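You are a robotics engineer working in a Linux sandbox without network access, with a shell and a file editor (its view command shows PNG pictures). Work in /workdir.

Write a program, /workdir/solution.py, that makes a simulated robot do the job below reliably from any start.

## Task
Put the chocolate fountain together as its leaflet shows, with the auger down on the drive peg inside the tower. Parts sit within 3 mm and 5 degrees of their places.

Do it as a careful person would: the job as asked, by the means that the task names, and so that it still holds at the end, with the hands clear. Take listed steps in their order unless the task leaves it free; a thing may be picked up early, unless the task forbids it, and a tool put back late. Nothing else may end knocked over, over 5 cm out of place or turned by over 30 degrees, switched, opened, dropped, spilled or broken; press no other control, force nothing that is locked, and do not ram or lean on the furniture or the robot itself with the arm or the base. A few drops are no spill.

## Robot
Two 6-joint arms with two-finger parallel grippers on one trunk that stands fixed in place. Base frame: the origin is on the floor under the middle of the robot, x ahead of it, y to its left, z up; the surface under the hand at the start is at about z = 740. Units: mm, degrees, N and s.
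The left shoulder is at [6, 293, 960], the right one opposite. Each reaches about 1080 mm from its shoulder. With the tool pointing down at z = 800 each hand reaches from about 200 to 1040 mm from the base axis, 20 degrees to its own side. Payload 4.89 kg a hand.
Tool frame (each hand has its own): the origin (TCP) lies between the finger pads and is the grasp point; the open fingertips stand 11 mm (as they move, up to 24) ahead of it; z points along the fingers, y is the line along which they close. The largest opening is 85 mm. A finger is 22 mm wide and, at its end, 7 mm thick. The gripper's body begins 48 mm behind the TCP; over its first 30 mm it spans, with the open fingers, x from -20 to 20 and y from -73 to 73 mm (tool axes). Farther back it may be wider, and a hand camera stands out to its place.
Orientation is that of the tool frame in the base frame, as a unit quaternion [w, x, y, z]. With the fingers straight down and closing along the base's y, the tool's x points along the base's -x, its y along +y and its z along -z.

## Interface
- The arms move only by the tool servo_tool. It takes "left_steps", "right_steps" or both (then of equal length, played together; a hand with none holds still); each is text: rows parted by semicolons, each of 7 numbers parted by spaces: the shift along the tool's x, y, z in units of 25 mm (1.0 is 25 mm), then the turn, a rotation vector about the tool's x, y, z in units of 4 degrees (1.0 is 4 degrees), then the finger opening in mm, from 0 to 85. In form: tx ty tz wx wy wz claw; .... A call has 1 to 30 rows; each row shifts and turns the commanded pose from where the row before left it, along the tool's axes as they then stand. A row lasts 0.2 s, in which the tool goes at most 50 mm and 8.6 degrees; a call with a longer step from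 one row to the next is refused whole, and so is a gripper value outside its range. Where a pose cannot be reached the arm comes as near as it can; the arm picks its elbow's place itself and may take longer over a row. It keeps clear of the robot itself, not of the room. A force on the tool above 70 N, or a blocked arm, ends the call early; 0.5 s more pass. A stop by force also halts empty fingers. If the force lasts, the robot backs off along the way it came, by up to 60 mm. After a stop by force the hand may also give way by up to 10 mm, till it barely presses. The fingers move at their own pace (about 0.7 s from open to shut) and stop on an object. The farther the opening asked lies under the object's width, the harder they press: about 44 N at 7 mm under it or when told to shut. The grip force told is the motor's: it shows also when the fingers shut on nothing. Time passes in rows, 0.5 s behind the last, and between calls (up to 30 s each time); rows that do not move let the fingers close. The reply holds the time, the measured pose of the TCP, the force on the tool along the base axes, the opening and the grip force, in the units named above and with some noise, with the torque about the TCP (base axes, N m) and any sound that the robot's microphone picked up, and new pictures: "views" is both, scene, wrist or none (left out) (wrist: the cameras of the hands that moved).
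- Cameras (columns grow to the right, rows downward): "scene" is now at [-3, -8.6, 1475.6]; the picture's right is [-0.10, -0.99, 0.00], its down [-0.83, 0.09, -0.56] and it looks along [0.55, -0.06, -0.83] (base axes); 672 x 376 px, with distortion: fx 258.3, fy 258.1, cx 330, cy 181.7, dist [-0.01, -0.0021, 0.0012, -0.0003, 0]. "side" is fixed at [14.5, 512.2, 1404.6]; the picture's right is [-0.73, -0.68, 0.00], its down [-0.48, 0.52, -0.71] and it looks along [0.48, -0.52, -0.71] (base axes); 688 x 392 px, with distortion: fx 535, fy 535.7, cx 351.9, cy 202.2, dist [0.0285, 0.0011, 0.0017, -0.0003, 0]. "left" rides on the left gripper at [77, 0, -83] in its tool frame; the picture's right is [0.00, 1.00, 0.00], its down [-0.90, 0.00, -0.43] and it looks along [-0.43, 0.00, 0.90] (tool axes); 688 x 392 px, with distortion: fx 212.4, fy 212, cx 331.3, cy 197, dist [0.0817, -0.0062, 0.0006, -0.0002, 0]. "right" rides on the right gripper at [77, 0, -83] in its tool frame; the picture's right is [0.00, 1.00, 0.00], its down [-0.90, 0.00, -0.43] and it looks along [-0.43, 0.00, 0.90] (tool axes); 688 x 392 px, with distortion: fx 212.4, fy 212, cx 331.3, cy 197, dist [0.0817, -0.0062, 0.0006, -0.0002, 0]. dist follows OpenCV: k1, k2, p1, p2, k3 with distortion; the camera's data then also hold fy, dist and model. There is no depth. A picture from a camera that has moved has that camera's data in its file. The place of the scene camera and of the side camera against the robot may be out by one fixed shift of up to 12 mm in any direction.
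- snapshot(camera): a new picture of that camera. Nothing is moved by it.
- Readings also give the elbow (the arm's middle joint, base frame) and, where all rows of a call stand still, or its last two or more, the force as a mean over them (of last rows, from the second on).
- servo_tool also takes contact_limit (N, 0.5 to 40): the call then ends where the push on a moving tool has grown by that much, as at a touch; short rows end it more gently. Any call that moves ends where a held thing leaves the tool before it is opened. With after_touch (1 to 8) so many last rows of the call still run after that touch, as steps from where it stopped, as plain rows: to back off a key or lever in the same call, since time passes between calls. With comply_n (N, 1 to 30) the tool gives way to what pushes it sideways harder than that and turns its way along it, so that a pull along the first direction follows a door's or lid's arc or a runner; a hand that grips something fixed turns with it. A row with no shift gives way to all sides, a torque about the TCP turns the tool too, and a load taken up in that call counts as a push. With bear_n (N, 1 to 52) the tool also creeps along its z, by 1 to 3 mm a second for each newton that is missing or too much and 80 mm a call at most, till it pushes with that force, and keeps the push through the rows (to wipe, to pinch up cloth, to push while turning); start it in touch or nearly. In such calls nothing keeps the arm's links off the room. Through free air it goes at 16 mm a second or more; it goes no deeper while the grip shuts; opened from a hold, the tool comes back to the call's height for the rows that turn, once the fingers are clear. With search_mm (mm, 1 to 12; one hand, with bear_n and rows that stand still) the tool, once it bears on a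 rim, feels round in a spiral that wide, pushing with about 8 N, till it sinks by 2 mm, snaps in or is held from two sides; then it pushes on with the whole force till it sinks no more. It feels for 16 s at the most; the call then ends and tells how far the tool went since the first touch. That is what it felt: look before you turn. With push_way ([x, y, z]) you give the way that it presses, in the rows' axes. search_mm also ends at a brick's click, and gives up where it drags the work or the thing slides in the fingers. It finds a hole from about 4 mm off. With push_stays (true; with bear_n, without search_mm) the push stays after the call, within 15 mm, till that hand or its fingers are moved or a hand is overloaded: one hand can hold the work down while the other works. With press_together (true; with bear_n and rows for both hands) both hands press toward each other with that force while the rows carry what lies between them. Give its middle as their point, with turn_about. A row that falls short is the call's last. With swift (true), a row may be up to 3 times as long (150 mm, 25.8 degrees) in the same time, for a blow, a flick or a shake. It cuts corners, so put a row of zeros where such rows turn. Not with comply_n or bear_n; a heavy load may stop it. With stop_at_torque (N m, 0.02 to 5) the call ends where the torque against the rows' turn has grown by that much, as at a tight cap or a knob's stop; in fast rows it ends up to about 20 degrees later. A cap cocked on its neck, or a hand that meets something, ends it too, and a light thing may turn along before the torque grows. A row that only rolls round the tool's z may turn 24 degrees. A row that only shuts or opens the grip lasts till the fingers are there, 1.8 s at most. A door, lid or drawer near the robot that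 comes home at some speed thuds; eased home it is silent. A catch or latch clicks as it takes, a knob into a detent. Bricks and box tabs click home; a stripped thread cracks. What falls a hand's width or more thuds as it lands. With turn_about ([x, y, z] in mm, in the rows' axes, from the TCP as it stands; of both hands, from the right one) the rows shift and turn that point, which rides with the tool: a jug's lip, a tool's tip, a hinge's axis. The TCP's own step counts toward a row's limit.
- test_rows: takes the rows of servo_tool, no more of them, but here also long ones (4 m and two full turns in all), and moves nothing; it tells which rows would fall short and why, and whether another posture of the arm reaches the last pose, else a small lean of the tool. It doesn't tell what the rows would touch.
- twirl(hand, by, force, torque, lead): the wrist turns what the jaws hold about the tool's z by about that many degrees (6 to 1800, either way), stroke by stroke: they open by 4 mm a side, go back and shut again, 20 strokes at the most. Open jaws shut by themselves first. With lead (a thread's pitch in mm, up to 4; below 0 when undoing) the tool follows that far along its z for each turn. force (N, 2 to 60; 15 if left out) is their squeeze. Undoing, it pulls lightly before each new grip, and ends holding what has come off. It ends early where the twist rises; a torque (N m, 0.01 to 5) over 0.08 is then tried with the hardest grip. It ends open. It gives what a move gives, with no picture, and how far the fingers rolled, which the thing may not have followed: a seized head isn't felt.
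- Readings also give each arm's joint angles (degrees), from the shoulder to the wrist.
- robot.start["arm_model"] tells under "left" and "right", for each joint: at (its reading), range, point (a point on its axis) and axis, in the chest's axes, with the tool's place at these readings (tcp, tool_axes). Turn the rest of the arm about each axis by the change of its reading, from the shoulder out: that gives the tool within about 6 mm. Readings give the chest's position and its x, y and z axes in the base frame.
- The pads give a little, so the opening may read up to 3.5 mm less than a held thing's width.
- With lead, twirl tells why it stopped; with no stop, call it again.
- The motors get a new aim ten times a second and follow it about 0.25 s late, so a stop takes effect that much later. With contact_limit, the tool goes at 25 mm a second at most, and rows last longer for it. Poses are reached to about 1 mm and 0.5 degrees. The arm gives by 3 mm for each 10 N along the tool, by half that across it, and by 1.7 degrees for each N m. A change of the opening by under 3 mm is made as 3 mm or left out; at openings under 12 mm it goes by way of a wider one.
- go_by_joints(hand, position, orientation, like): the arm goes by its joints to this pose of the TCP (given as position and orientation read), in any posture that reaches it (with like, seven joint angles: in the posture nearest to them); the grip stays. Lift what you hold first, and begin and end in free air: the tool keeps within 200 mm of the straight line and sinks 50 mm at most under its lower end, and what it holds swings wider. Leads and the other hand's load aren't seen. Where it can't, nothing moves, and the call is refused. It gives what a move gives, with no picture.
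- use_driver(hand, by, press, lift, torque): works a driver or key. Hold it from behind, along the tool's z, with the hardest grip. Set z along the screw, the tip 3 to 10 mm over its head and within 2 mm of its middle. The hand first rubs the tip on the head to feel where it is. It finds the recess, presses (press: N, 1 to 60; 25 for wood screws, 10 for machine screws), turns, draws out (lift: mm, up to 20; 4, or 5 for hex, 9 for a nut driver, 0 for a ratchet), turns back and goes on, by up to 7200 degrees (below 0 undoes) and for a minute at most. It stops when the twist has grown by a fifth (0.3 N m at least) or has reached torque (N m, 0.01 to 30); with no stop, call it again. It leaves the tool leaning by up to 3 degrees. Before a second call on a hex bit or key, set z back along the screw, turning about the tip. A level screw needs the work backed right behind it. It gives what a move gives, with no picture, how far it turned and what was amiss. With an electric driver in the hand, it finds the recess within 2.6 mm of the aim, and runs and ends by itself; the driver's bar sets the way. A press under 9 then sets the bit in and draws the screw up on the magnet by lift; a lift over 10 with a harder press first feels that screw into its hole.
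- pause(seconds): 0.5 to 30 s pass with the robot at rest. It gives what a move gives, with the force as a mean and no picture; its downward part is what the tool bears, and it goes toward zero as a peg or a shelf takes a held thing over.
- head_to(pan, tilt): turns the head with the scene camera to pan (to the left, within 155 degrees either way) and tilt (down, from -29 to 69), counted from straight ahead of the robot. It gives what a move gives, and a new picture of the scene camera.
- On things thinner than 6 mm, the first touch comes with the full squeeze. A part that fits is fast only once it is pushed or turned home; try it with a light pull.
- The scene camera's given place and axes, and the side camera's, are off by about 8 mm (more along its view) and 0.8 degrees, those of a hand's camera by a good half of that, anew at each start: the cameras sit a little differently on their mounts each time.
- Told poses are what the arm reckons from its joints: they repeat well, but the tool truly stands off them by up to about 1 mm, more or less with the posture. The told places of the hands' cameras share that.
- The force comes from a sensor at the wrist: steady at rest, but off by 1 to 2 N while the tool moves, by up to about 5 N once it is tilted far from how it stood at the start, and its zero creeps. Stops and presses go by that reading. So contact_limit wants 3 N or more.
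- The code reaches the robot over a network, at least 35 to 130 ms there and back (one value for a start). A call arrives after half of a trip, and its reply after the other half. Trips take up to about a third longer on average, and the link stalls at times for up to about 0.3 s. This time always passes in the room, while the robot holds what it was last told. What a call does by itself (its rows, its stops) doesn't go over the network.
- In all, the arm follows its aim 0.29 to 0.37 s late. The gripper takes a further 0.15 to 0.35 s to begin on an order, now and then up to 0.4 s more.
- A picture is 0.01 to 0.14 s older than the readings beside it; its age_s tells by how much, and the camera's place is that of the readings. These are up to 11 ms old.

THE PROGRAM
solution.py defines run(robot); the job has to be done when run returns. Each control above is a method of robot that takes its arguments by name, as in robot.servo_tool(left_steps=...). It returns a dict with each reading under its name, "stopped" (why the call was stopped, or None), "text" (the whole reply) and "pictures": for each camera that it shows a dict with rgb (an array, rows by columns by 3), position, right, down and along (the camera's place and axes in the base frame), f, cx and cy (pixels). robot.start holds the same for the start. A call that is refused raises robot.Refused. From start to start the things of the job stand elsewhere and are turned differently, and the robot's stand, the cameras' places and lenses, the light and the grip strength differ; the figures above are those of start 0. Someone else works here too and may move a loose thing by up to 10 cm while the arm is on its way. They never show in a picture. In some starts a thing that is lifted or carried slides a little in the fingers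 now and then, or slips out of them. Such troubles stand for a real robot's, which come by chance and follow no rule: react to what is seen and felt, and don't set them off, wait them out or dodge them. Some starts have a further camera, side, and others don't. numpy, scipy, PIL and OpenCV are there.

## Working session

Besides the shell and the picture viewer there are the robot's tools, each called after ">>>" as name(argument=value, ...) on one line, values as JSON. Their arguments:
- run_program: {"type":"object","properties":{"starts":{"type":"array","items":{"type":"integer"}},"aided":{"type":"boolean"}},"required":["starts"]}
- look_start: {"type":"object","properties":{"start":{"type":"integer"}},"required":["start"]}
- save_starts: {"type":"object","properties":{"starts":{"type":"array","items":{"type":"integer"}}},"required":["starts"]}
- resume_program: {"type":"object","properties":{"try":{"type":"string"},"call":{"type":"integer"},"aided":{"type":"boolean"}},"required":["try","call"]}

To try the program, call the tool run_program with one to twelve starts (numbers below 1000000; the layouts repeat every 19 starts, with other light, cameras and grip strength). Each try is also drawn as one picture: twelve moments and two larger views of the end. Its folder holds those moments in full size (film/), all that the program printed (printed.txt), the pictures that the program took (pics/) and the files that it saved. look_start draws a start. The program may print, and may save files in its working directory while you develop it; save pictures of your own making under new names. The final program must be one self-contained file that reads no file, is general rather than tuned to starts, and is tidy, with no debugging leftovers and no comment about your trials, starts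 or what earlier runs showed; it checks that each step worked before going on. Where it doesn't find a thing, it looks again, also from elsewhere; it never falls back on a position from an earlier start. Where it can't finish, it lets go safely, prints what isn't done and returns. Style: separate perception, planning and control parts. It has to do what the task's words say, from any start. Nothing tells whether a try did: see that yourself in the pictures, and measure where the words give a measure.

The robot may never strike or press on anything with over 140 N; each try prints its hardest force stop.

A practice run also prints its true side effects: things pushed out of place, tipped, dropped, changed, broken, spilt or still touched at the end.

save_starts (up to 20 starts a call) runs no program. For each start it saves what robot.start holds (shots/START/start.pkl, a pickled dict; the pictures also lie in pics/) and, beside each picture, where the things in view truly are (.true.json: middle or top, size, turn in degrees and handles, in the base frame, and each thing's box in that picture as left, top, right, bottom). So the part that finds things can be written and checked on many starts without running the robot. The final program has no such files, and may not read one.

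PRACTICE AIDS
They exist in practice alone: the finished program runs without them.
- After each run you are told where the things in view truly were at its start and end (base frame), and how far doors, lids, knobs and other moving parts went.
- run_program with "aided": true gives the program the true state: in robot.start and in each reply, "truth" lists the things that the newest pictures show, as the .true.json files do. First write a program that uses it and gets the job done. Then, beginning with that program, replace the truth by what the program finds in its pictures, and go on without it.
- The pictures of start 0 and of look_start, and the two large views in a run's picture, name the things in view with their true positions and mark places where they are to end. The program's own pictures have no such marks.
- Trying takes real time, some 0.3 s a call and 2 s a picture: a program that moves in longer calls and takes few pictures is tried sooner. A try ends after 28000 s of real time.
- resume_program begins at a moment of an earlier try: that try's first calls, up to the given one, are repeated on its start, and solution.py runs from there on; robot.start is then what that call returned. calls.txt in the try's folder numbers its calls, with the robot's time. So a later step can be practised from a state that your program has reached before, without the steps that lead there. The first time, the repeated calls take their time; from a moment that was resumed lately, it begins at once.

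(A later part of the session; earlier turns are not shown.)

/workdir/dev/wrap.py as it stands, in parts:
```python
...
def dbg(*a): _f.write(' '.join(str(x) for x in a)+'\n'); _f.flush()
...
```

>>> run_program(starts=[100,101,102,103,104,105,106,107,108,109,110,111])

```text
start 100: the program ran to its end; ended at 422 s after 214 calls; force stops 0; side effects: none; picture: runs/013_start100/film.png
truly, at the start (base frame, mm): chocolate fountain base middle [583.0, -30.0, 787.0], turned -88.0 degrees; white auger middle [669.0, 207.0, 754.0], turned 51.0 degrees; fountain tower middle [691.0, -194.0, 808.0], turned -126.0 degrees; large fountain tier middle [550.0, 249.0, 761.0], turned -99.0 degrees; small fountain tier middle [512.0, -267.0, 758.0], turned -64.0 degrees; fountain crown middle [696.0, -343.0, 754.0], turned 128.0 degrees; drying peg middle [655.0, 120.0, 754.0], turned -90.0 degrees; fountain leaflet middle [883.0, 67.0, 873.0], turned -81.0 degrees; brass thumb nut middle [535.0, 370.0, 756.0], turned 90.0 degrees; coil spring middle [625.0, 370.0, 765.0], turned -90.0 degrees; piston rod middle [625.0, 430.0, 838.0], turned -90.0 degrees; white parts board middle [580.0, 400.0, 765.0], turned -90.0 degrees
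truly, at the end (base frame, mm): chocolate fountain base middle [583.0, -30.0, 787.0], turned -88.0 degrees; white auger middle [583.0, -30.0, 875.0], turned -24.0 degrees; fountain tower middle [583.0, -29.0, 876.0], turned -111.0 degrees; large fountain tier middle [582.0, -29.0, 861.0], turned -100.0 degrees; small fountain tier middle [583.0, -29.0, 904.0], turned -34.0 degrees; fountain crown middle [582.0, -30.0, 946.0], turned 159.0 degrees; piston rod middle [625.0, 430.0, 838.0], turned -90.0 degrees; glaze depositor middle [555.0, 610.0, 842.0], turned -90.0 degrees; brass thumb nut middle [535.0, 430.0, 756.0], turned 90.0 degrees; brass thumb nut middle [535.0, 370.0, 756.0], turned 90.0 degrees; white parts board middle [580.0, 400.0, 765.0], turned -90.0 degrees; coil spring middle [625.0, 370.0, 765.0], turned -90.0 degrees
The fountain is put together.

start 101: the program ran to its end; ended at 350 s after 186 calls; force stops 0; side effects: none; picture: runs/013_start101/film.png
truly, at the start (base frame, mm): chocolate fountain base middle [441.0, 19.0, 787.0], turned -87.0 degrees; white auger middle [624.0, 68.0, 817.0], turned -135.0 degrees; fountain tower middle [529.0, -244.0, 808.0], turned 74.0 degrees; large fountain tier middle [409.0, 221.0, 761.0], turned -171.0 degrees; small fountain tier middle [400.0, -152.0, 758.0], turned 91.0 degrees; fountain crown middle [621.0, -127.0, 754.0], turned 74.0 degrees; drying peg middle [609.0, 42.0, 754.0], turned -94.0 degrees; fountain leaflet middle [828.0, 45.0, 873.0], turned -86.0 degrees; piston rod middle [525.0, 480.0, 838.0], turned -90.0 degrees; coil spring middle [525.0, 420.0, 765.0], turned -90.0 degrees
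truly, at the end (base frame, mm): chocolate fountain base middle [441.0, 19.0, 787.0], turned -87.0 degrees; white auger middle [441.0, 19.0, 875.0], turned -138.0 degrees; fountain tower middle [441.0, 19.0, 876.0], turned 105.0 degrees; large fountain tier middle [440.0, 19.0, 861.0], turned 169.0 degrees; small fountain tier middle [441.0, 19.0, 904.0], turned 90.0 degrees; fountain crown middle [441.0, 19.0, 946.0], turned 89.0 degrees; piston rod middle [525.0, 480.0, 838.0], turned -90.0 degrees; glaze depositor middle [455.0, 660.0, 842.0], turned -90.0 degrees; coil spring middle [525.0, 420.0, 765.0], turned -90.0 degrees; brass thumb nut middle [435.0, 480.0, 756.0], turned 90.0 degrees; white parts board middle [480.0, 450.0, 765.0], turned -90.0 degrees; brass thumb nut middle [435.0, 420.0, 756.0], turned 90.0 degrees; depositor leaflet middle [814.0, 660.0, 873.0], turned -90.0 degrees
The fountain is put together.

start 102: the program ran to its end; ended at 341 s after 186 calls; force stops 0; side effects: none; picture: runs/013_start102/film.png
truly, at the start (base frame, mm): chocolate fountain base middle [492.0, 13.0, 787.0], turned -88.0 degrees; white auger middle [409.0, -124.0, 807.0], turned -17.0 degrees; fountain tower middle [612.0, -166.0, 808.0], turned -49.0 degrees; large fountain tier middle [409.0, 231.0, 761.0], turned -152.0 degrees; small fountain tier middle [413.0, -242.0, 758.0], turned -143.0 degrees; fountain crown middle [646.0, -65.0, 754.0], turned -33.0 degrees; drying peg middle [555.0, 170.0, 754.0], turned -90.0 degrees; fountain leaflet middle [829.0, -32.0, 873.0], turned -82.0 degrees
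truly, at the end (base frame, mm): chocolate fountain base middle [492.0, 13.0, 787.0], turned -88.0 degrees; white auger middle [492.0, 13.0, 875.0], turned -19.0 degrees; fountain tower middle [492.0, 13.0, 876.0], turned -34.0 degrees; large fountain tier middle [492.0, 14.0, 861.0], turned -168.0 degrees; small fountain tier middle [492.0, 13.0, 904.0], turned -113.0 degrees; fountain crown middle [492.0, 13.0, 946.0], turned -33.0 degrees; piston rod middle [525.0, 480.0, 838.0], turned -90.0 degrees; glaze depositor middle [455.0, 660.0, 842.0], turned -90.0 degrees; coil spring middle [525.0, 420.0, 765.0], turned -90.0 degrees; brass thumb nut middle [435.0, 480.0, 756.0], turned 90.0 degrees; white parts board middle [480.0, 450.0, 765.0], turned -90.0 degrees; brass thumb nut middle [435.0, 420.0, 756.0], turned 90.0 degrees; depositor leaflet middle [813.0, 660.0, 873.0], turned -90.0 degrees
The fountain is put together.

start 103: the program ran to its end; ended at 401 s after 229 calls; force stops 0; side effects: none; picture: runs/013_start103/film.png
truly, at the start (base frame, mm): chocolate fountain base middle [571.0, -77.0, 787.0], turned -90.0 degrees; white auger middle [486.0, -223.0, 807.0], turned 85.0 degrees; fountain tower middle [749.0, -65.0, 808.0], turned -45.0 degrees; large fountain tier middle [487.0, 171.0, 761.0], turned -83.0 degrees; small fountain tier middle [705.0, -353.0, 758.0], turned 157.0 degrees; fountain crown middle [485.0, -316.0, 754.0], turned -152.0 degrees; piston rod middle [625.0, 380.0, 838.0], turned -90.0 degrees; drying peg middle [655.0, 70.0, 754.0], turned -90.0 degrees; brass thumb nut middle [535.0, 320.0, 756.0], turned 90.0 degrees; coil spring middle [625.0, 320.0, 765.0], turned -90.0 degrees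; white parts board middle [580.0, 350.0, 765.0], turned -90.0 degrees; brass thumb nut middle [535.0, 380.0, 756.0], turned 90.0 degrees
truly, at the end (base frame, mm): chocolate fountain base middle [571.0, -77.0, 787.0], turned -90.0 degrees; white auger middle [571.0, -77.0, 875.0], turned 97.0 degrees; fountain tower middle [571.0, -77.0, 876.0], turned 16.0 degrees; large fountain tier middle [571.0, -77.0, 861.0], turned -84.0 degrees; small fountain tier middle [572.0, -77.0, 904.0], turned 172.0 degrees; fountain crown middle [571.0, -77.0, 946.0], turned -137.0 degrees; piston rod middle [625.0, 380.0, 838.0], turned -90.0 degrees; glaze depositor middle [555.0, 560.0, 842.0], turned -90.0 degrees; brass thumb nut middle [535.0, 380.0, 756.0], turned 90.0 degrees; brass thumb nut middle [535.0, 320.0, 756.0], turned 90.0 degrees; white parts board middle [580.0, 350.0, 765.0], turned -90.0 degrees; coil spring middle [625.0, 320.0, 765.0], turned -90.0 degrees; strainer disc middle [510.0, 750.0, 752.0], turned -90.0 degrees
Setback: the large tier is not where it was seen.
The fountain is put together.

start 104: the program ran to its end; ended at 832 s after 452 calls; force stops 0; side effects: none; picture: runs/013_start104/film.png
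truly, at the start (base frame, mm): chocolate fountain base middle [577.0, -2.0, 787.0], turned -15.0 degrees; white auger middle [755.0, 14.0, 807.0], turned 152.0 degrees; fountain tower middle [758.0, -164.0, 808.0], turned -45.0 degrees; large fountain tier middle [557.0, 227.0, 761.0], turned -30.0 degrees; small fountain tier middle [482.0, -264.0, 758.0], turned 49.0 degrees; fountain crown middle [608.0, -212.0, 754.0], turned -123.0 degrees; drying peg middle [705.0, 170.0, 754.0], turned -90.0 degrees; brass thumb nut middle [585.0, 420.0, 756.0], turned 90.0 degrees; piston rod middle [675.0, 480.0, 838.0], turned -90.0 degrees; coil spring middle [675.0, 420.0, 765.0], turned -90.0 degrees
truly, at the end (base frame, mm): chocolate fountain base middle [540.0, -60.0, 787.0], turned -15.0 degrees; white auger middle [540.0, -60.0, 875.0], turned -74.0 degrees; fountain tower middle [540.0, -61.0, 876.0], turned -9.0 degrees; large fountain tier middle [540.0, -61.0, 861.0], turned -44.0 degrees; small fountain tier middle [540.0, -62.0, 904.0], turned 86.0 degrees; fountain crown middle [608.0, -212.0, 754.0], turned -123.0 degrees; piston rod middle [675.0, 480.0, 838.0], turned -90.0 degrees; brass thumb nut middle [585.0, 480.0, 756.0], turned 90.0 degrees; brass thumb nut middle [585.0, 420.0, 756.0], turned 90.0 degrees; white parts board middle [630.0, 450.0, 765.0], turned -90.0 degrees; coil spring middle [675.0, 420.0, 765.0], turned -90.0 degrees; glaze depositor middle [605.0, 660.0, 842.0], turned -90.0 degrees
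Setback: the part slipped out of the fingers.
Setback: the small tier is not on its seat.
Setback: the small tier was not found.
Setback: the small tier was not found.
Setback: the small tier was not found.
Setback: the small tier was not found.
Setback: the small tier was not found.
Setback: the small tier was not found.
Not done, still to be fitted: small tier, crown

start 105: the program ran to its end; ended at 709 s after 414 calls; force stops 0; side effects: none; picture: runs/013_start105/film.png
truly, at the start (base frame, mm): chocolate fountain base middle [494.0, 19.0, 787.0], turned -87.0 degrees; white auger middle [711.0, 198.0, 807.0], turned 0.0 degrees; fountain tower middle [684.0, 51.0, 808.0], turned -107.0 degrees; large fountain tier middle [456.0, 258.0, 761.0], turned -65.0 degrees; small fountain tier middle [486.0, -181.0, 758.0], turned 136.0 degrees; fountain crown middle [557.0, -332.0, 754.0], turned 57.0 degrees; drying peg middle [605.0, 170.0, 754.0], turned -90.0 degrees; piston rod middle [575.0, 480.0, 838.0], turned -90.0 degrees; coil spring middle [575.0, 420.0, 765.0], turned -90.0 degrees; brass thumb nut middle [485.0, 420.0, 756.0], turned 90.0 degrees; white parts board middle [530.0, 450.0, 765.0], turned -90.0 degrees; fountain leaflet middle [871.0, -77.0, 873.0], turned -87.0 degrees; brass thumb nut middle [485.0, 480.0, 756.0], turned 90.0 degrees
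truly, at the end (base frame, mm): chocolate fountain base middle [494.0, 19.0, 787.0], turned -87.0 degrees; white auger middle [494.0, 19.0, 875.0], turned -24.0 degrees; fountain tower middle [494.0, 19.0, 876.0], turned -77.0 degrees; large fountain tier middle [494.0, 19.0, 861.0], turned -77.0 degrees; small fountain tier middle [494.0, 18.0, 904.0], turned 155.0 degrees; fountain crown middle [557.0, -332.0, 754.0], turned 57.0 degrees; piston rod middle [575.0, 480.0, 838.0], turned -90.0 degrees; glaze depositor middle [505.0, 660.0, 842.0], turned -90.0 degrees; brass thumb nut middle [485.0, 480.0, 756.0], turned 90.0 degrees; coil spring middle [575.0, 420.0, 765.0], turned -90.0 degrees; white parts board middle [530.0, 450.0, 765.0], turned -90.0 degrees; brass thumb nut middle [485.0, 420.0, 756.0], turned 90.0 degrees; depositor leaflet middle [864.0, 660.0, 873.0], turned -90.0 degrees
Setback: the part slipped out of the fingers.
Setback: the small tier is not on its seat.
Setback: the small tier was not found.
Setback: the small tier was not found.
Setback: the small tier was not found.
Setback: the small tier was not found.
Setback: the small tier was not found.
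Setback: the small tier was not found.
Not done, still to be fitted: small tier, crown

start 106: the program ran to its end; ended at 411 s after 228 calls; force stops 0; side effects: none; picture: runs/013_start106/film.png
truly, at the start (base frame, mm): chocolate fountain base middle [557.0, 17.0, 787.0], turned -86.0 degrees; white auger middle [717.0, -182.0, 807.0], turned -3.0 degrees; fountain tower middle [767.0, -55.0, 808.0], turned 1.0 degrees; large fountain tier middle [505.0, 271.0, 761.0], turned 117.0 degrees; small fountain tier middle [593.0, -258.0, 758.0], turned 30.0 degrees; fountain crown middle [516.0, -142.0, 754.0], turned 92.0 degrees; drying peg middle [655.0, 170.0, 754.0], turned -90.0 degrees; piston rod middle [625.0, 480.0, 838.0], turned -90.0 degrees; brass thumb nut middle [535.0, 420.0, 756.0], turned 90.0 degrees; coil spring middle [625.0, 420.0, 765.0], turned -90.0 degrees; fountain leaflet middle [939.0, -87.0, 873.0], turned -95.0 degrees
truly, at the end (base frame, mm): chocolate fountain base middle [557.0, 17.0, 787.0], turned -86.0 degrees; white auger middle [557.0, 17.0, 875.0], turned -19.0 degrees; fountain tower middle [556.0, 17.0, 876.0], turned 16.0 degrees; large fountain tier middle [556.0, 17.0, 861.0], turned 101.0 degrees; small fountain tier middle [557.0, 17.0, 904.0], turned 60.0 degrees; fountain crown middle [556.0, 17.0, 946.0], turned 77.0 degrees; piston rod middle [625.0, 480.0, 838.0], turned -90.0 degrees; glaze depositor middle [555.0, 660.0, 842.0], turned -90.0 degrees; brass thumb nut middle [535.0, 480.0, 756.0], turned 90.0 degrees; brass thumb nut middle [535.0, 420.0, 756.0], turned 90.0 degrees; white parts board middle [580.0, 450.0, 765.0], turned -90.0 degrees; coil spring middle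 [625.0, 420.0, 765.0], turned -90.0 degrees
Setback: the large tier is not where it was seen.
The fountain is put together.

start 107: the program ran to its end; ended at 601 s after 367 calls; force stops 0; side effects: none; picture: runs/013_start107/film.png
truly, at the start (base frame, mm): chocolate fountain base middle [505.0, -79.0, 787.0], turned -89.0 degrees; white auger middle [657.0, -176.0, 807.0], turned -19.0 degrees; fountain tower middle [590.0, -302.0, 808.0], turned 133.0 degrees; large fountain tier middle [454.0, 197.0, 761.0], turned -86.0 degrees; small fountain tier middle [433.0, -262.0, 758.0], turned -151.0 degrees; fountain crown middle [599.0, -421.0, 754.0], turned 123.0 degrees; drying peg middle [605.0, 70.0, 754.0], turned -90.0 degrees; fountain leaflet middle [871.0, -1.0, 873.0], turned -90.0 degrees; coil spring middle [575.0, 320.0, 765.0], turned -90.0 degrees; piston rod middle [575.0, 380.0, 838.0], turned -90.0 degrees
truly, at the end (base frame, mm): chocolate fountain base middle [505.0, -79.0, 787.0], turned -89.0 degrees; white auger middle [505.0, -79.0, 875.0], turned -25.0 degrees; fountain tower middle [505.0, -78.0, 876.0], turned 163.0 degrees; large fountain tier middle [505.0, -78.0, 861.0], turned -84.0 degrees; small fountain tier middle [505.0, -78.0, 904.0], turned -121.0 degrees; fountain crown middle [599.0, -421.0, 754.0], turned 123.0 degrees; piston rod middle [575.0, 380.0, 838.0], turned -90.0 degrees; glaze depositor middle [505.0, 560.0, 842.0], turned -90.0 degrees; brass thumb nut middle [485.0, 380.0, 756.0], turned 90.0 degrees; coil spring middle [575.0, 320.0, 765.0], turned -90.0 degrees; white parts board middle [530.0, 350.0, 765.0], turned -90.0 degrees; brass thumb nut middle [485.0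, 320.0, 756.0], turned 90.0 degrees; depositor leaflet middle [863.0, 560.0, 873.0], turned -90.0 degrees
Setback: the small tier is not on its seat.
Setback: the small tier was not found.
Setback: the small tier was not found.
Setback: the small tier was not found.
Setback: the small tier was not found.
Setback: the small tier was not found.
Setback: the small tier was not found.
Not done, still to be fitted: small tier, crown

start 108: the program ran to its end; ended at 546 s after 304 calls; force stops 0; side effects: none; picture: runs/013_start108/film.png
truly, at the start (base frame, mm): chocolate fountain base middle [546.0, -165.0, 787.0], turned 98.0 degrees; white auger middle [503.0, 125.0, 754.0], turned -123.0 degrees; fountain tower middle [387.0, -109.0, 808.0], turned 26.0 degrees; large fountain tier middle [432.0, 60.0, 761.0], turned -44.0 degrees; small fountain tier middle [479.0, -441.0, 758.0], turned -82.0 degrees; fountain crown middle [541.0, -330.0, 754.0], turned -166.0 degrees; drying peg middle [646.0, 98.0, 754.0], turned -100.0 degrees; fountain leaflet middle [851.0, 7.0, 873.0], turned -78.0 degrees; coil spring middle [575.0, 320.0, 765.0], turned -90.0 degrees; piston rod middle [575.0, 380.0, 838.0], turned -90.0 degrees; brass thumb nut middle [485.0, 320.0, 756.0], turned 90.0 degrees
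truly, at the end (base frame, mm): chocolate fountain base middle [546.0, -165.0, 787.0], turned 98.0 degrees; white auger middle [546.0, -165.0, 875.0], turned 162.0 degrees; fountain tower middle [547.0, -165.0, 876.0], turned 32.0 degrees; large fountain tier middle [547.0, -165.0, 861.0], turned -34.0 degrees; small fountain tier middle [547.0, -165.0, 904.0], turned -42.0 degrees; fountain crown middle [547.0, -166.0, 946.0], turned 150.0 degrees; piston rod middle [575.0, 380.0, 838.0], turned -90.0 degrees; coil spring middle [575.0, 320.0, 765.0], turned -90.0 degrees; brass thumb nut middle [485.0, 380.0, 756.0], turned 90.0 degrees; brass thumb nut middle [485.0, 320.0, 756.0], turned 90.0 degrees; white parts board middle [530.0, 350.0, 765.0], turned -90.0 degrees; glaze depositor middle [505.0, 560.0, 842.0], turned -90.0 degrees; drying peg middle [646.0, 98.0, 754.0], turned -100.0 degrees
Setback: the part slipped out of the fingers.
Setback: the part slipped out of the fingers.
The fountain is put together.

start 109: the program ran to its end; ended at 356 s after 188 calls; force stops 0; side effects: none; picture: runs/013_start109/film.png
truly, at the start (base frame, mm): chocolate fountain base middle [585.0, -40.0, 787.0], turned -90.0 degrees; white auger middle [733.0, 96.0, 807.0], turned 68.0 degrees; fountain tower middle [516.0, -221.0, 808.0], turned -2.0 degrees; large fountain tier middle [482.0, 185.0, 761.0], turned -115.0 degrees; small fountain tier middle [628.0, -348.0, 758.0], turned -176.0 degrees; fountain crown middle [663.0, -227.0, 754.0], turned 177.0 degrees; drying peg middle [655.0, 120.0, 754.0], turned -90.0 degrees; piston rod middle [625.0, 430.0, 838.0], turned -90.0 degrees; brass thumb nut middle [535.0, 370.0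, 756.0], turned 90.0 degrees; coil spring middle [625.0, 370.0, 765.0], turned -90.0 degrees; white parts board middle [580.0, 400.0, 765.0], turned -90.0 degrees; brass thumb nut middle [535.0, 430.0, 756.0], turned 90.0 degrees; fountain leaflet middle [906.0, -13.0, 873.0], turned -89.0 degrees
truly, at the end (base frame, mm): chocolate fountain base middle [585.0, -40.0, 787.0], turned -90.0 degrees; white auger middle [585.0, -40.0, 875.0], turned -22.0 degrees; fountain tower middle [585.0, -40.0, 876.0], turned 13.0 degrees; large fountain tier middle [585.0, -40.0, 861.0], turned -131.0 degrees; small fountain tier middle [585.0, -41.0, 904.0], turned -146.0 degrees; fountain crown middle [586.0, -41.0, 946.0], turned -151.0 degrees; piston rod middle [625.0, 430.0, 838.0], turned -90.0 degrees; glaze depositor middle [555.0, 610.0, 842.0], turned -90.0 degrees; brass thumb nut middle [535.0, 430.0, 756.0], turned 90.0 degrees; brass thumb nut middle [535.0, 370.0, 756.0], turned 90.0 degrees; white parts board middle [580.0, 400.0, 765.0], turned -90.0 degrees; coil spring middle [625.0, 370.0, 765.0], turned -90.0 degrees
The fountain is put together.

start 110: the program ran to its end; ended at 794 s after 456 calls; force stops 0; side effects: none; picture: runs/013_start110/film.png
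truly, at the start (base frame, mm): chocolate fountain base middle [586.0, -61.0, 787.0], turned -176.0 degrees; white auger middle [614.0, 36.0, 754.0], turned -118.0 degrees; fountain tower middle [606.0, -215.0, 808.0], turned -68.0 degrees; large fountain tier middle [371.0, 100.0, 761.0], turned 151.0 degrees; small fountain tier middle [451.0, -259.0, 758.0], turned 79.0 degrees; fountain crown middle [581.0, -347.0, 754.0], turned -3.0 degrees; drying peg middle [522.0, 127.0, 754.0], turned -76.0 degrees; fountain leaflet middle [838.0, -22.0, 873.0], turned -84.0 degrees; piston rod middle [525.0, 430.0, 838.0], turned -90.0 degrees; coil spring middle [525.0, 370.0, 765.0], turned -90.0 degrees
truly, at the end (base frame, mm): chocolate fountain base middle [586.0, -61.0, 787.0], turned -176.0 degrees; white auger middle [586.0, -61.0, 875.0], turned -168.0 degrees; fountain tower middle [586.0, -61.0, 876.0], turned -98.0 degrees; large fountain tier middle [587.0, -61.0, 861.0], turned 152.0 degrees; small fountain tier middle [493.0, -27.0, 782.0], turned -147.0 degrees; fountain crown middle [581.0, -347.0, 754.0], turned -3.0 degrees; piston rod middle [525.0, 430.0, 838.0], turned -90.0 degrees; glaze depositor middle [455.0, 610.0, 842.0], turned -90.0 degrees; coil spring middle [525.0, 370.0, 765.0], turned -90.0 degrees; brass thumb nut middle [435.0, 430.0, 756.0], turned 90.0 degrees; white parts board middle [480.0, 400.0, 765.0], turned -90.0 degrees; brass thumb nut middle [435.0, 370.0, 756.0], turned 90.0 degrees; depositor leaflet middle [814.0, 610.0, 873.0], turned -90.0 degrees
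Setback: the part slipped out of the fingers.
Setback: the part slipped out of the fingers.
Setback: the part slipped out of the fingers.
Setback: the part slipped out of the fingers.
Setback: the small tier was not found.
Setback: the small tier was not found.
Setback: the small tier was not found.
Setback: the small tier was not found.
Not done, still to be fitted: small tier, crown

start 111: the program ran to its end; ended at 716 s after 383 calls; force stops 0; side effects: none; picture: runs/013_start111/film.png
truly, at the start (base frame, mm): chocolate fountain base middle [387.0, 17.0, 787.0], turned -92.0 degrees; white auger middle [523.0, 108.0, 807.0], turned 124.0 degrees; fountain tower middle [495.0, -315.0, 808.0], turned -59.0 degrees; large fountain tier middle [302.0, 242.0, 761.0], turned -46.0 degrees; small fountain tier middle [323.0, -176.0, 758.0], turned -33.0 degrees; fountain crown middle [400.0, -328.0, 754.0], turned -45.0 degrees; fountain leaflet middle [703.0, -14.0, 873.0], turned -79.0 degrees; drying peg middle [455.0, 170.0, 754.0], turned -90.0 degrees
truly, at the end (base frame, mm): chocolate fountain base middle [387.0, 17.0, 787.0], turned -92.0 degrees; white auger middle [387.0, 17.0, 875.0], turned 34.0 degrees; fountain tower middle [386.0, 17.0, 876.0], turned -13.0 degrees; large fountain tier middle [386.0, 16.0, 861.0], turned -121.0 degrees; small fountain tier middle [387.0, 16.0, 904.0], turned -3.0 degrees; fountain crown middle [386.0, 16.0, 946.0], turned 0.0 degrees; piston rod middle [425.0, 480.0, 838.0], turned -90.0 degrees; glaze depositor middle [355.0, 660.0, 842.0], turned -90.0 degrees; depositor leaflet middle [714.0, 660.0, 873.0], turned -90.0 degrees; coil spring middle [425.0, 420.0, 765.0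], turned -90.0 degrees; white parts board middle [380.0, 450.0, 765.0], turned -90.0 degrees; brass thumb nut middle [335.0, 480.0, 756.0], turned 90.0 degrees; brass thumb nut middle [335.0, 420.0, 756.0], turned 90.0 degrees
Setback: there is no clear way for the right arm.
Setback: there is no clear way for the right arm.
Setback: there is no clear way for the right arm.
Setback: there is no clear way for the right arm.
The fountain is put together.
```

```bash
cd /workdir; cat > dev/ev.sh <<'E'
#!/bin/sh
# events of a run: what led to each setback
grep -v 'pic #\|measure_st\|find_st\|table_edges\|STATE\|sweep/\|calibrate' /workdir/runs/$1/dbg.txt | sed 's/fit\///; s/go_to_first/gtf/; s/{.contact_limit.: /{cl /; s/stopped in row/@/' | awk -v n=${2:-2} '/PRINT Setback/{ if ($0!=last) {for(i=n;i>0;i--) print b[(NR-i)%20]; print}; last=$0 } {b[NR%20]=$0; if ($0 ~ /clasp/) last=""}' | cut -c1-${3:-170}
E
chmod +x dev/ev.sh; for s in 104 105 107; do echo == $s; dev/ev.sh 013_start$s 14 | head -32 ; done
```

```text
== 104


1 t 2.0 withdraw/park/gtf/follow r  [519.7, -380.2, 1080.1] w 85.2 F [-0.7, 0.6, -0.8]    
2 t 5.1 withdraw/park/gtf/follow l  [519.9, 529.7, 1080.6] w 85.2 F [-0.3, -0.1, 0.1]    
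36 t 48.8 survey/park/rise/follow l  [563.9, -2.6, 1000.1] w 85.2 F [0.1, 0.2, -0.6]    
37 t 52.7 survey/park/gtf/follow l  [521.5, 526.2, 1081.4] w 85.2 F [0.1, 0.2, 0.3]    
71 t 95.5 survey/park/rise/follow r  [561.8, -3.3, 999.1] w 85.2 F [-0.2, -0.7, -0.7]    
72 t 98.9 survey/park/gtf/follow r  [522.2, -381.2, 1080.2] w 85.2 F [-0.6, 0.2, -0.7]    
73 t 113.7 take/look_down/gtf/follow l  [750.7, -62.5, 929.4] w 44.4 F [-0.2, 0.3, -0.3]    
76 t 118.5 take/go/follow l  [755.2, 12.4, 931.2] w 44.4 F [-0.2, 0.1, 0.0]    
77 t 119.5 take/approach/feel l {cl 5.0} [755.5, 11.8, 928.2] w 44.4 F [-0.6, 0.2, 0.0] [-0.02, -0.09, 0.02]   
80 t 123.9 take/approach/feel l {cl 5.0} [755.2, 12.8, 876.4] w 44.4 F [-0.4, 0.6, 0.2] [-0.07, -0.06, 0.0]   
81 t 125.9 clasp/clasp/grip l  [755.2, 12.8, 876.4] w 13.6 F [-0.5, 0.6, 0.2]    
82 t 129.9 bring_over/go/follow l  [665.9, 4.1, 1043.0] w 0.0 F [0.1, 0.3, 0.4]   @ 16 (left hand): the held thing left the tool; 
PRINT Setback: the part slipped out of the fingers.
231 t 502.4 bring_over/go/follow r  [539.8, -58.2, 1019.4] w 45.6 F [-0.3, -1.2, -0.4]    
234 t 505.0 bring_over/settle r  [541.4, -58.4, 1019.7] w 45.6 F [-0.4, -0.4, -0.8]    
235 t 509.5 lower/feel r {cl 5.0} [540.8, -58.9, 935.2] w 45.6 F [-0.7, -0.5, 1.2] [-0.05, -0.02, 0.02]  @ 19 (right hand): the force on the tool change 
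236 t 526.8 lower r {'bear_n': 8, 'search_mm': 4} [541.4, -61.1, 934.7] w 45.6 F [-2.2, -0.7, 7.2] [-0.11, -0.04, -0.03]   ['the right tool went since the first touch: [0
237 t 527.9 lower/feel r {cl 5.0} [541.1, -61.0, 934.6] w 45.6 F [-0.8, -0.2, 1.5] [0.0, -0.07, 0.0]  @ 2 (right hand): the force on the tool changed 
238 t 545.2 lower r {'bear_n': 8, 'search_mm': 4} [541.3, -62.7, 934.0] w 45.6 F [-2.3, 2.8, 8.5] [0.15, 0.0, 0.02]   ['the right tool went since the first touch: [-0.4, 
239 t 546.3 lower/feel r {cl 5.0} [541.1, -63.0, 934.2] w 45.6 F [-0.5, 2.0, 2.1] [0.08, -0.05, -0.01]  @ 2 (right hand): the force on the tool changed 
240 t 548.1 let_go/grip r  [541.1, -63.3, 934.3] w 67.7 F [-0.2, 0.0, 0.3]    
241 t 549.8 w/feel_top/follow r  [541.2, -63.1, 978.0] w 67.7 F [-0.7, -0.7, -0.5]    
242 t 551.8 w/feel_top/grip r  [541.2, -63.1, 978.1] w 39.6 F [-0.5, -0.6, -0.6]    
243 t 553.1 w/feel_top/settle r  [541.2, -59.2, 978.6] w 39.6 F [-0.1, -0.9, 0.4]    
244 t 554.8 w/feel_top/feel r {cl 4} [541.1, -59.2, 963.8] w 40.0 F [0.1, -0.6, -0.3] [-0.01, -0.03, 0.0]  @ 4 (right hand): the force on the tool changed 
245 t 556.1 w/feel_top/follow r  [540.1, -58.9, 979.6] w 40.0 F [-0.1, -0.4, -0.1]    
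RESULT feel_top (.,small tier) 20.02
PRINT Setback: the small tier is not on its seat.
239 t 546.3 lower/feel r {cl 5.0} [541.1, -63.0, 934.2] w 45.6 F [-0.5, 2.0, 2.1] [0.08, -0.05, -0.01]  @ 2 (right hand): the force on the tool changed 
240 t 548.1 let_go/grip r  [541.1, -63.3, 934.3] w 67.7 F [-0.2, 0.0, 0.3]    
== 105
110 t 198.6 w/feel_top/follow l  [493.3, 18.6, 1001.9] w 59.1 F [-0.2, 0.2, 0.1]    
111 t 200.6 w/feel_top/grip l  [493.2, 18.6, 1002.0] w 24.5 F [-0.2, 0.1, 0.1]    
112 t 202.2 w/feel_top/feel l {cl 4} [493.1, 18.8, 983.4] w 24.5 F [-0.1, -0.2, 0.5] [0.01, 0.0, 0.02]   
113 t 205.0 w/feel_top/feel l {cl 4} [494.4, 18.5, 967.5] w 24.5 F [0.1, -0.1, 1.5] [0.02, 0.06, 0.01]  @ 11 (left hand): the force on the tool changed 
114 t 206.4 w/feel_top/follow l  [494.1, 18.7, 982.8] w 24.5 F [0.0, 0.4, -0.4]    
RESULT feel_top (.,tower) 0.29
115 t 207.8 park/rise/follow l  [493.8, 18.6, 999.3] w 24.5 F [-0.3, -0.4, 0.0]    
116 t 211.9 park/gtf/follow l  [518.3, 548.5, 1078.7] w 85.0 F [0.0, -0.2, 0.1]    
117 t 215.1 take/look_down/gtf/follow l  [531.2, 256.3, 930.3] w 85.0 F [0.2, 0.3, 0.6]    
120 t 218.1 take/go/follow l  [457.1, 257.0, 930.2] w 85.0 F [0.3, 0.3, 0.3]    
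121 t 222.7 take/approach/feel l {cl 5.0} [457.7, 257.2, 837.1] w 85.0 F [0.3, 0.0, 0.7] [-0.01, 0.06, 0.01]   
124 t 227.1 take/approach/feel l {cl 5.0} [456.9, 257.0, 789.4] w 85.0 F [0.3, -0.2, 0.4] [0.01, 0.04, 0.02]   
125 t 229.3 clasp/clasp/grip l  [456.8, 257.0, 789.5] w 52.5 F [-0.2, -0.2, 0.7]    
126 t 232.4 bring_over/go/follow l  [456.0, 257.0, 1005.2] w 0.0 F [-0.2, -0.1, 0.3]   @ 12 (left hand): the held thing left the tool; 
PRINT Setback: the part slipped out of the fingers.
193 t 359.1 bring_over/go/follow r  [492.2, 18.5, 1018.3] w 45.5 F [-0.1, -0.8, -0.5]    
196 t 361.8 bring_over/settle r  [493.0, 19.7, 1019.4] w 45.5 F [-0.2, -0.6, -0.8]    
197 t 366.3 lower/feel r {cl 5.0} [492.8, 20.3, 935.2] w 45.5 F [-0.3, -1.1, 1.9] [0.07, -0.04, 0.01]  @ 19 (right hand): the force on the tool change 
198 t 383.7 lower r {'bear_n': 8, 'search_mm': 4} [492.5, 20.4, 932.5] w 45.5 F [-1.9, -2.8, 8.4] [0.13, 0.18, -0.03]   ['the right tool went since the first touch: [-0.2
199 t 384.9 lower/feel r {cl 5.0} [492.6, 20.6, 931.9] w 45.5 F [0.0, -1.7, -0.7] [0.15, 0.07, 0.0]  @ 2 (right hand): the force on the tool changed 
200 t 402.3 lower r {'bear_n': 8, 'search_mm': 4} [493.2, 17.0, 930.0] w 45.5 F [1.0, 2.0, 5.7] [0.24, -0.05, 0.0]   ['the right tool went since the first touch: [0.3, -3
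201 t 403.5 lower/feel r {cl 5.0} [493.1, 16.8, 930.1] w 45.5 F [0.0, 0.8, 0.9] [0.17, 0.06, 0.0]  @ 1 (right hand): the force on the tool changed 
202 t 405.3 let_go/grip r  [492.0, 15.8, 929.9] w 67.9 F [0.1, -0.2, 0.5]    
203 t 407.1 w/feel_top/follow r  [492.4, 15.9, 978.2] w 67.9 F [-0.3, -0.6, -0.1]    
204 t 408.9 w/feel_top/grip r  [492.5, 16.0, 978.1] w 39.9 F [-0.5, -0.7, -0.2]    
205 t 410.3 w/feel_top/settle r  [492.4, 19.4, 978.2] w 39.9 F [-0.1, -0.6, 0.7]    
206 t 412.0 w/feel_top/feel r {cl 4} [492.7, 19.6, 963.2] w 39.9 F [0.0, -1.1, 0.1] [0.06, 0.03, -0.02]  @ 4 (right hand): the force on the tool changed 
207 t 413.4 w/feel_top/follow r  [492.5, 20.4, 979.0] w 39.9 F [0.1, -0.8, -0.1]    
RESULT feel_top (.,small tier) 19.97
PRINT Setback: the small tier is not on its seat.
201 t 403.5 lower/feel r {cl 5.0} [493.1, 16.8, 930.1] w 45.5 F [0.0, 0.8, 0.9] [0.17, 0.06, 0.0]  @ 1 (right hand): the force on the tool changed 
202 t 405.3 let_go/grip r  [492.0, 15.8, 929.9] w 67.9 F [0.1, -0.2, 0.5]    
== 107
142 t 265.7 take/look_down/gtf/follow r  [512.0, -257.9, 931.1] w 75.9 F [-0.3, -0.7, 0.2]    
145 t 268.7 take/go/follow r  [434.5, -260.2, 930.8] w 75.9 F [-0.1, -0.8, -0.1]    
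146 t 273.7 take/approach/feel r {cl 5.0} [434.3, -259.8, 829.7] w 75.9 F [-0.1, -0.5, 0.4] [0.08, -0.04, 0.03]   
149 t 277.9 take/approach/feel r {cl 5.0} [433.2, -259.5, 782.7] w 75.9 F [-0.5, 0.0, 0.9] [0.01, -0.08, -0.01]   
150 t 279.9 clasp/clasp/grip r  [432.8, -259.4, 783.7] w 45.9 F [-0.1, -0.7, 4.5]    
151 t 286.2 bring_over/go/follow r  [505.0, -77.7, 1018.1] w 45.9 F [0.4, -0.5, -0.2]    
154 t 289.1 bring_over/settle r  [504.4, -76.6, 1019.8] w 45.9 F [0.0, -0.8, -0.4]    
155 t 293.8 lower/feel r {cl 5.0} [504.6, -76.9, 930.0] w 45.9 F [-0.8, -1.4, 0.1] [0.02, -0.1, 0.01]  @ 19 (right hand): the force on the tool change 
156 t 295.6 let_go/grip r  [504.6, -76.8, 930.0] w 68.3 F [-0.5, -0.1, -0.1]    
157 t 297.4 w/feel_top/follow r  [504.4, -76.9, 979.0] w 68.3 F [-0.2, -0.4, 0.1]    
158 t 299.8 w/feel_top/grip r  [504.5, -76.8, 978.9] w 40.3 F [-0.3, 0.1, 0.2]    
159 t 301.5 w/feel_top/feel r {cl 4} [504.8, -76.0, 964.2] w 40.3 F [0.2, -1.1, -0.2] [0.08, 0.02, 0.0]  @ 4 (right hand): the force on the tool changed 
160 t 302.9 w/feel_top/follow r  [504.7, -76.0, 979.5] w 40.3 F [0.0, -0.8, 0.3]    
RESULT feel_top (.,small tier) 20.53
PRINT Setback: the small tier is not on its seat.
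154 t 289.1 bring_over/settle r  [504.4, -76.6, 1019.8] w 45.9 F [0.0, -0.8, -0.4]    
155 t 293.8 lower/feel r {cl 5.0} [504.6, -76.9, 930.0] w 45.9 F [-0.8, -1.4, 0.1] [0.02, -0.1, 0.01]  @ 19 (right hand): the force on the tool change 
156 t 295.6 let_go/grip r  [504.6, -76.8, 930.0] w 68.3 F [-0.5, -0.1, -0.1]    
157 t 297.4 w/feel_top/follow r  [504.4, -76.9, 979.0] w 68.3 F [-0.2, -0.4, 0.1]    
158 t 299.8 w/feel_top/grip r  [504.5, -76.8, 978.9] w 40.3 F [-0.3, 0.1, 0.2]    
159 t 301.5 w/feel_top/feel r {cl 4} [504.8, -76.0, 964.2] w 40.3 F [0.2, -1.1, -0.2] [0.08, 0.02, 0.0]  @ 4 (right hand): the force on the tool changed 
160 t 302.9 w/feel_top/follow r  [504.7, -76.0, 979.5] w 40.3 F [0.0, -0.8, 0.3]    
RESULT feel_top (.,small tier) 20.53
PRINT Setback: the small tier is not on its seat.
161 t 304.3 withdraw/park/rise/follow r  [504.4, -76.0, 999.1] w 40.3 F [0.2, -0.1, 0.0]    
162 t 307.9 withdraw/park/gtf/follow r  [520.7, -516.2, 1080.6] w 84.8 F [-0.3, -0.2, 0.3]    
163 t 309.3 withdraw/park/gtf/follow l  [520.2, 450.9, 1079.9] w 84.8 F [0.4, -0.3, -0.1]    
179 t 332.1 survey/park/gtf/follow l  [520.7, 450.4, 1082.1] w 84.8 F [0.1, 0.2, -0.1]    
195 t 354.4 survey/park/gtf/follow r  [519.5, -516.7, 1080.0] w 84.8 F [0.1, -0.5, 0.7]    
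PRINT Setback: the small tier was not found.
```

```bash
cd /workdir; for s in 108 110; do echo == $s; grep -B4 'PRINT Setback: the part slipped' runs/013_start$s/dbg.txt | grep -v 'pic #\|measure' | sed 's/fit\///' | cut -c1-150; done; echo; for s in 104 105 108 110; do grep STATE runs/013_start$s/dbg.txt | sed 's/array//g; s/, (\[0., 0., 1.\])//g; s/  */ /g' | cut -c1-330 | head -5; echo; done; dev/ev.sh 013_start111 3 | tail -22
```

```text
== 108
168 t 301.7 take/approach/feel r {'contact_limit': 5.0} [479.4, -442.3, 781.2] w 75.9 F [-1.2, 0.6, 0.3] [-0.08, -0.16, 0.01]   
169 t 304.1 clasp/clasp/grip r  [479.8, -442.3, 783.1] w 46.3 F [-0.7, 0.4, 5.8]    
170 t 305.7 bring_over/go/follow r  [479.1, -442.0, 862.0] w 30.7 F [-1.3, -0.2, -0.4]   stopped in row 5 (right hand): the held thing left the tool; 
PRINT Setback: the part slipped out of the fingers.
--
213 t 365.9 take/approach/feel r {'contact_limit': 5.0} [478.3, -448.9, 781.5] w 75.9 F [-0.5, 0.1, 0.0] [-0.01, -0.07, 0.03]   
214 t 367.8 clasp/clasp/grip r  [478.7, -448.7, 783.2] w 46.0 F [-1.8, -0.1, 5.2]    
215 t 369.9 bring_over/go/follow r  [478.4, -448.5, 916.7] w 25.5 F [-0.9, 0.4, -0.9]   stopped in row 8 (right hand): the held thing left the tool; 
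PRINT Setback: the part slipped out of the fingers.
== 110
81 t 143.7 stand_up/shift/follow l  [644.2, 80.0, 902.0] w 26.8 F [-1.1, -0.3, -1.0]    
82 t 148.1 stand_up/shift l  [417.2, -131.3, 904.4] w 25.5 F [-0.5, 0.3, -0.1]    
83 t 149.3 stand_up/shift/settle l  [416.6, -129.8, 904.3] w 25.5 F [0.3, 0.2, -0.4]    
84 t 151.1 stand_up/shift/feel l {'contact_limit': 3} [416.8, -129.7, 885.0] w 0.0 F [-0.5, 0.2, 0.0] [-0.03, -0.07, 0.03]  stopped in row 7 (left han
PRINT Setback: the part slipped out of the fingers.
--
227 t 471.1 take/approach/feel r {'contact_limit': 5.0} [451.4, -261.0, 782.4] w 76.4 F [-1.1, 0.1, -0.1] [-0.02, -0.17, 0.01]   
228 t 473.0 clasp/clasp/grip r  [451.6, -260.7, 783.3] w 45.5 F [-1.6, 0.6, 4.1]    
229 t 475.9 bring_over/go/follow r  [452.1, -260.9, 996.9] w 13.3 F [-0.5, 0.4, -0.6]   stopped in row 12 (right hand): the held thing left the tool 
PRINT Setback: the part slipped out of the fingers.
--
271 t 536.5 take/approach/feel r {'contact_limit': 5.0} [450.0, -263.5, 782.1] w 75.9 F [-1.0, 0.5, -0.3] [-0.07, -0.15, 0.01]   
272 t 539.1 clasp/clasp/grip r  [450.0, -263.6, 783.4] w 45.5 F [-0.8, 0.3, 1.3]    
273 t 543.3 bring_over/go/follow r  [489.6, -203.6, 1017.4] w 8.8 F [-1.4, 0.2, 0.0]   stopped in row 18 (right hand): the held thing left the tool 
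PRINT Setback: the part slipped out of the fingers.
--
316 t 605.5 take/approach/feel r {'contact_limit': 5.0} [464.9, -236.5, 782.0] w 76.4 F [-1.3, -0.1, -0.3] [0.02, -0.19, 0.01]   
317 t 607.5 clasp/clasp/grip r  [464.9, -236.3, 783.1] w 45.5 F [-0.7, 0.0, 2.1]    
318 t 611.8 bring_over/go/follow r  [517.5, -163.5, 1019.9] w 13.5 F [-1.4, 0.0, -0.4]   stopped in row 19 (right hand): the held thing left the tool 
PRINT Setback: the part slipped out of the fingers.

STATE [576.68 -2.89 739.79] 441.6819152832031 -572.8916625976562 {'large tier': (([556.68, 225.11, 739.79])), 'small tier': (([ 484.68, -262.89, 739.79])), 'tower': (([ 758.68, -164.89, 739.79])), 'crown': (([ 608.68, -212.89, 739.79])), 'auger': (([754.68, 15.11, 739.79]))}
STATE [576.68 -2.89 739.79] 441.6819152832031 -572.8916625976562 {'large tier': (([558.68, 225.11, 739.79])), 'small tier': (([ 484.68, -262.89, 739.79])), 'tower': (([ 758.68, -164.89, 739.79])), 'crown': (([ 608.68, -212.89, 739.79])), 'auger': (([699.47, 9.95, 754.29]), ([-0.61, 0.79, 0. ]))}
STATE [540.7 -61.1 739.79] 440.6993713378906 -576.1002197265625 {'crown': (([ 608.7 , -213.1 , 739.79]))}
STATE [540.7 -61.1 739.79] 440.6993713378906 -576.1002197265625 {'crown': (([ 608.7 , -213.1 , 739.79]))}
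STATE [540.7 -61.1 739.79] 440.6993713378906 -576.1002197265625 {'crown': (([ 608.7 , -213.1 , 739.79]))}

STATE [493.91 18.73 739.5 ] 338.9130554199219 -576.2728881835938 {'large tier': (([455.91, 256.73, 739.5 ])), 'small tier': (([ 487.91, -181.27, 739.5 ])), 'tower': (([683.91, 50.73, 739.5 ])), 'crown': (([ 559.91, -331.27, 739.5 ])), 'auger': (([711.91, 198.73, 739.5 ]))}
STATE [493.91 18.73 739.5 ] 338.9130554199219 -576.2728881835938 {'large tier': (([457.91, 256.73, 739.5 ])), 'small tier': (([ 487.91, -181.27, 739.5 ])), 'crown': (([ 557.91, -331.27, 739.5 ]))}
STATE [493.91 18.73 739.5 ] 338.9130554199219 -576.2728881835938 {'crown': (([ 557.91, -331.27, 739.5 ]))}
STATE [493.91 18.73 739.5 ] 338.9130554199219 -576.2728881835938 {'crown': (([ 559.91, -331.27, 739.5 ]))}
STATE [493.91 18.73 739.5 ] 338.9130554199219 -576.2728881835938 {'crown': (([ 559.91, -331.27, 739.5 ]))}

STATE [ 545.37 -164.66 739.86] 340.36785888671875 -674.6576538085938 {'large tier': (([431.37, 59.34, 739.86])), 'small tier': (([ 479.37, -440.66, 739.86])), 'tower': (([ 387.37, -110.66, 739.86])), 'crown': (([ 541.37, -328.66, 739.86])), 'auger': (([559.39, 91.84, 754.36]), ([-0.87, 0.5 , 0. ]))}
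STATE [ 545.37 -164.66 739.86] 340.36785888671875 -674.6576538085938 {'small tier': (([ 479.37, -446.66, 739.86])), 'crown': (([ 541.37, -330.66, 739.86]))}
STATE [ 545.37 -164.66 739.86] 340.36785888671875 -674.6576538085938 {'small tier': (([ 479.37, -446.66, 739.86])), 'crown': (([ 541.37, -330.66, 739.86]))}

STATE [585.85 -60.92 740.38] 290.852783203125 -620.9155883789062 {'large tier': (([371.85, 99.08, 740.38])), 'small tier': (([ 451.85, -256.92, 740.38])), 'tower': (([ 605.85, -212.92, 740.38])), 'crown': (([ 581.85, -344.92, 740.38])), 'auger': (([557.83, 70.58, 754.88]), ([ 0.87, -0.5 , 0. ]))}
STATE [585.85 -60.92 740.38] 290.852783203125 -620.9155883789062 {'large tier': (([371.85, 99.08, 740.38])), 'small tier': (([ 451.85, -256.92, 740.38])), 'tower': (([ 605.85, -214.92, 740.38])), 'crown': (([ 581.85, -344.92, 740.38])), 'auger': (([502.6 , 23.51, 754.88]), ([-0.13, -0.99, 0. ]))}
STATE [585.85 -60.92 740.38] 290.852783203125 -620.9155883789062 {'small tier': (([ 449.85, -258.92, 740.38])), 'crown': (([ 581.85, -344.92, 740.38]))}
STATE [585.85 -60.92 740.38] 330.852783203125 -620.9155883789062 {'small tier': (([ 465.85, -234.92, 740.38])), 'crown': (([ 581.85, -346.92, 740.38]))}
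STATE [585.85 -60.92 740.38] 290.852783203125 -620.9155883789062 {'crown': (([ 581.85, -344.92, 740.38]))}

123 t 223.8 take/approach/feel r {cl 5.0} [302.9, 243.6, 837.2] w 85.1 F [0.0, 0.5, 0.5] [-0.08, 0.0, 0.0]   
126 t 227.8 take/approach/feel r {cl 5.0} [302.5, 245.4, 790.1] w 85.1 F [0.0, 0.2, 0.2] [-0.03, -0.01, 0.01]   
127 t 230.0 clasp/clasp/grip r  [302.5, 245.4, 790.0] w 52.2 F [0.4, 0.6, 0.5]    
PRINT Setback: there is no clear way for the right arm.
172 t 313.8 take/approach/settle r  [305.2, 244.3, 837.3] w 85.1 F [-0.3, 0.5, 0.4]    
175 t 317.8 take/approach/feel r {cl 5.0} [303.5, 246.2, 789.3] w 85.1 F [-0.5, 0.1, 0.5] [-0.03, -0.08, 0.0]   
176 t 319.8 clasp/clasp/grip r  [303.4, 246.1, 789.5] w 52.2 F [0.0, 0.3, 0.3]    
PRINT Setback: there is no clear way for the right arm.
220 t 399.8 take/approach/feel r {cl 5.0} [306.1, 245.4, 837.1] w 85.1 F [-0.1, 0.6, 0.4] [-0.09, -0.02, 0.01]   
223 t 403.9 take/approach/feel r {cl 5.0} [304.3, 245.6, 790.4] w 85.1 F [-0.3, 0.4, 0.1] [-0.06, -0.04, 0.01]   
224 t 405.9 clasp/clasp/grip r  [304.3, 245.9, 790.3] w 52.2 F [-0.3, -0.2, 2.1]    
PRINT Setback: there is no clear way for the right arm.
272 t 492.0 take/approach/feel r {cl 5.0} [305.5, 248.2, 789.6] w 85.1 F [0.2, 0.3, 0.6] [-0.04, 0.03, 0.01]   
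273 t 493.4 take/approach/settle r  [305.8, 247.0, 789.4] w 85.1 F [0.0, 0.4, 0.3]    
274 t 496.0 clasp/clasp/grip r  [305.7, 246.9, 789.5] w 52.2 F [0.8, 0.6, 0.0]    
PRINT Setback: there is no clear way for the right arm.
```

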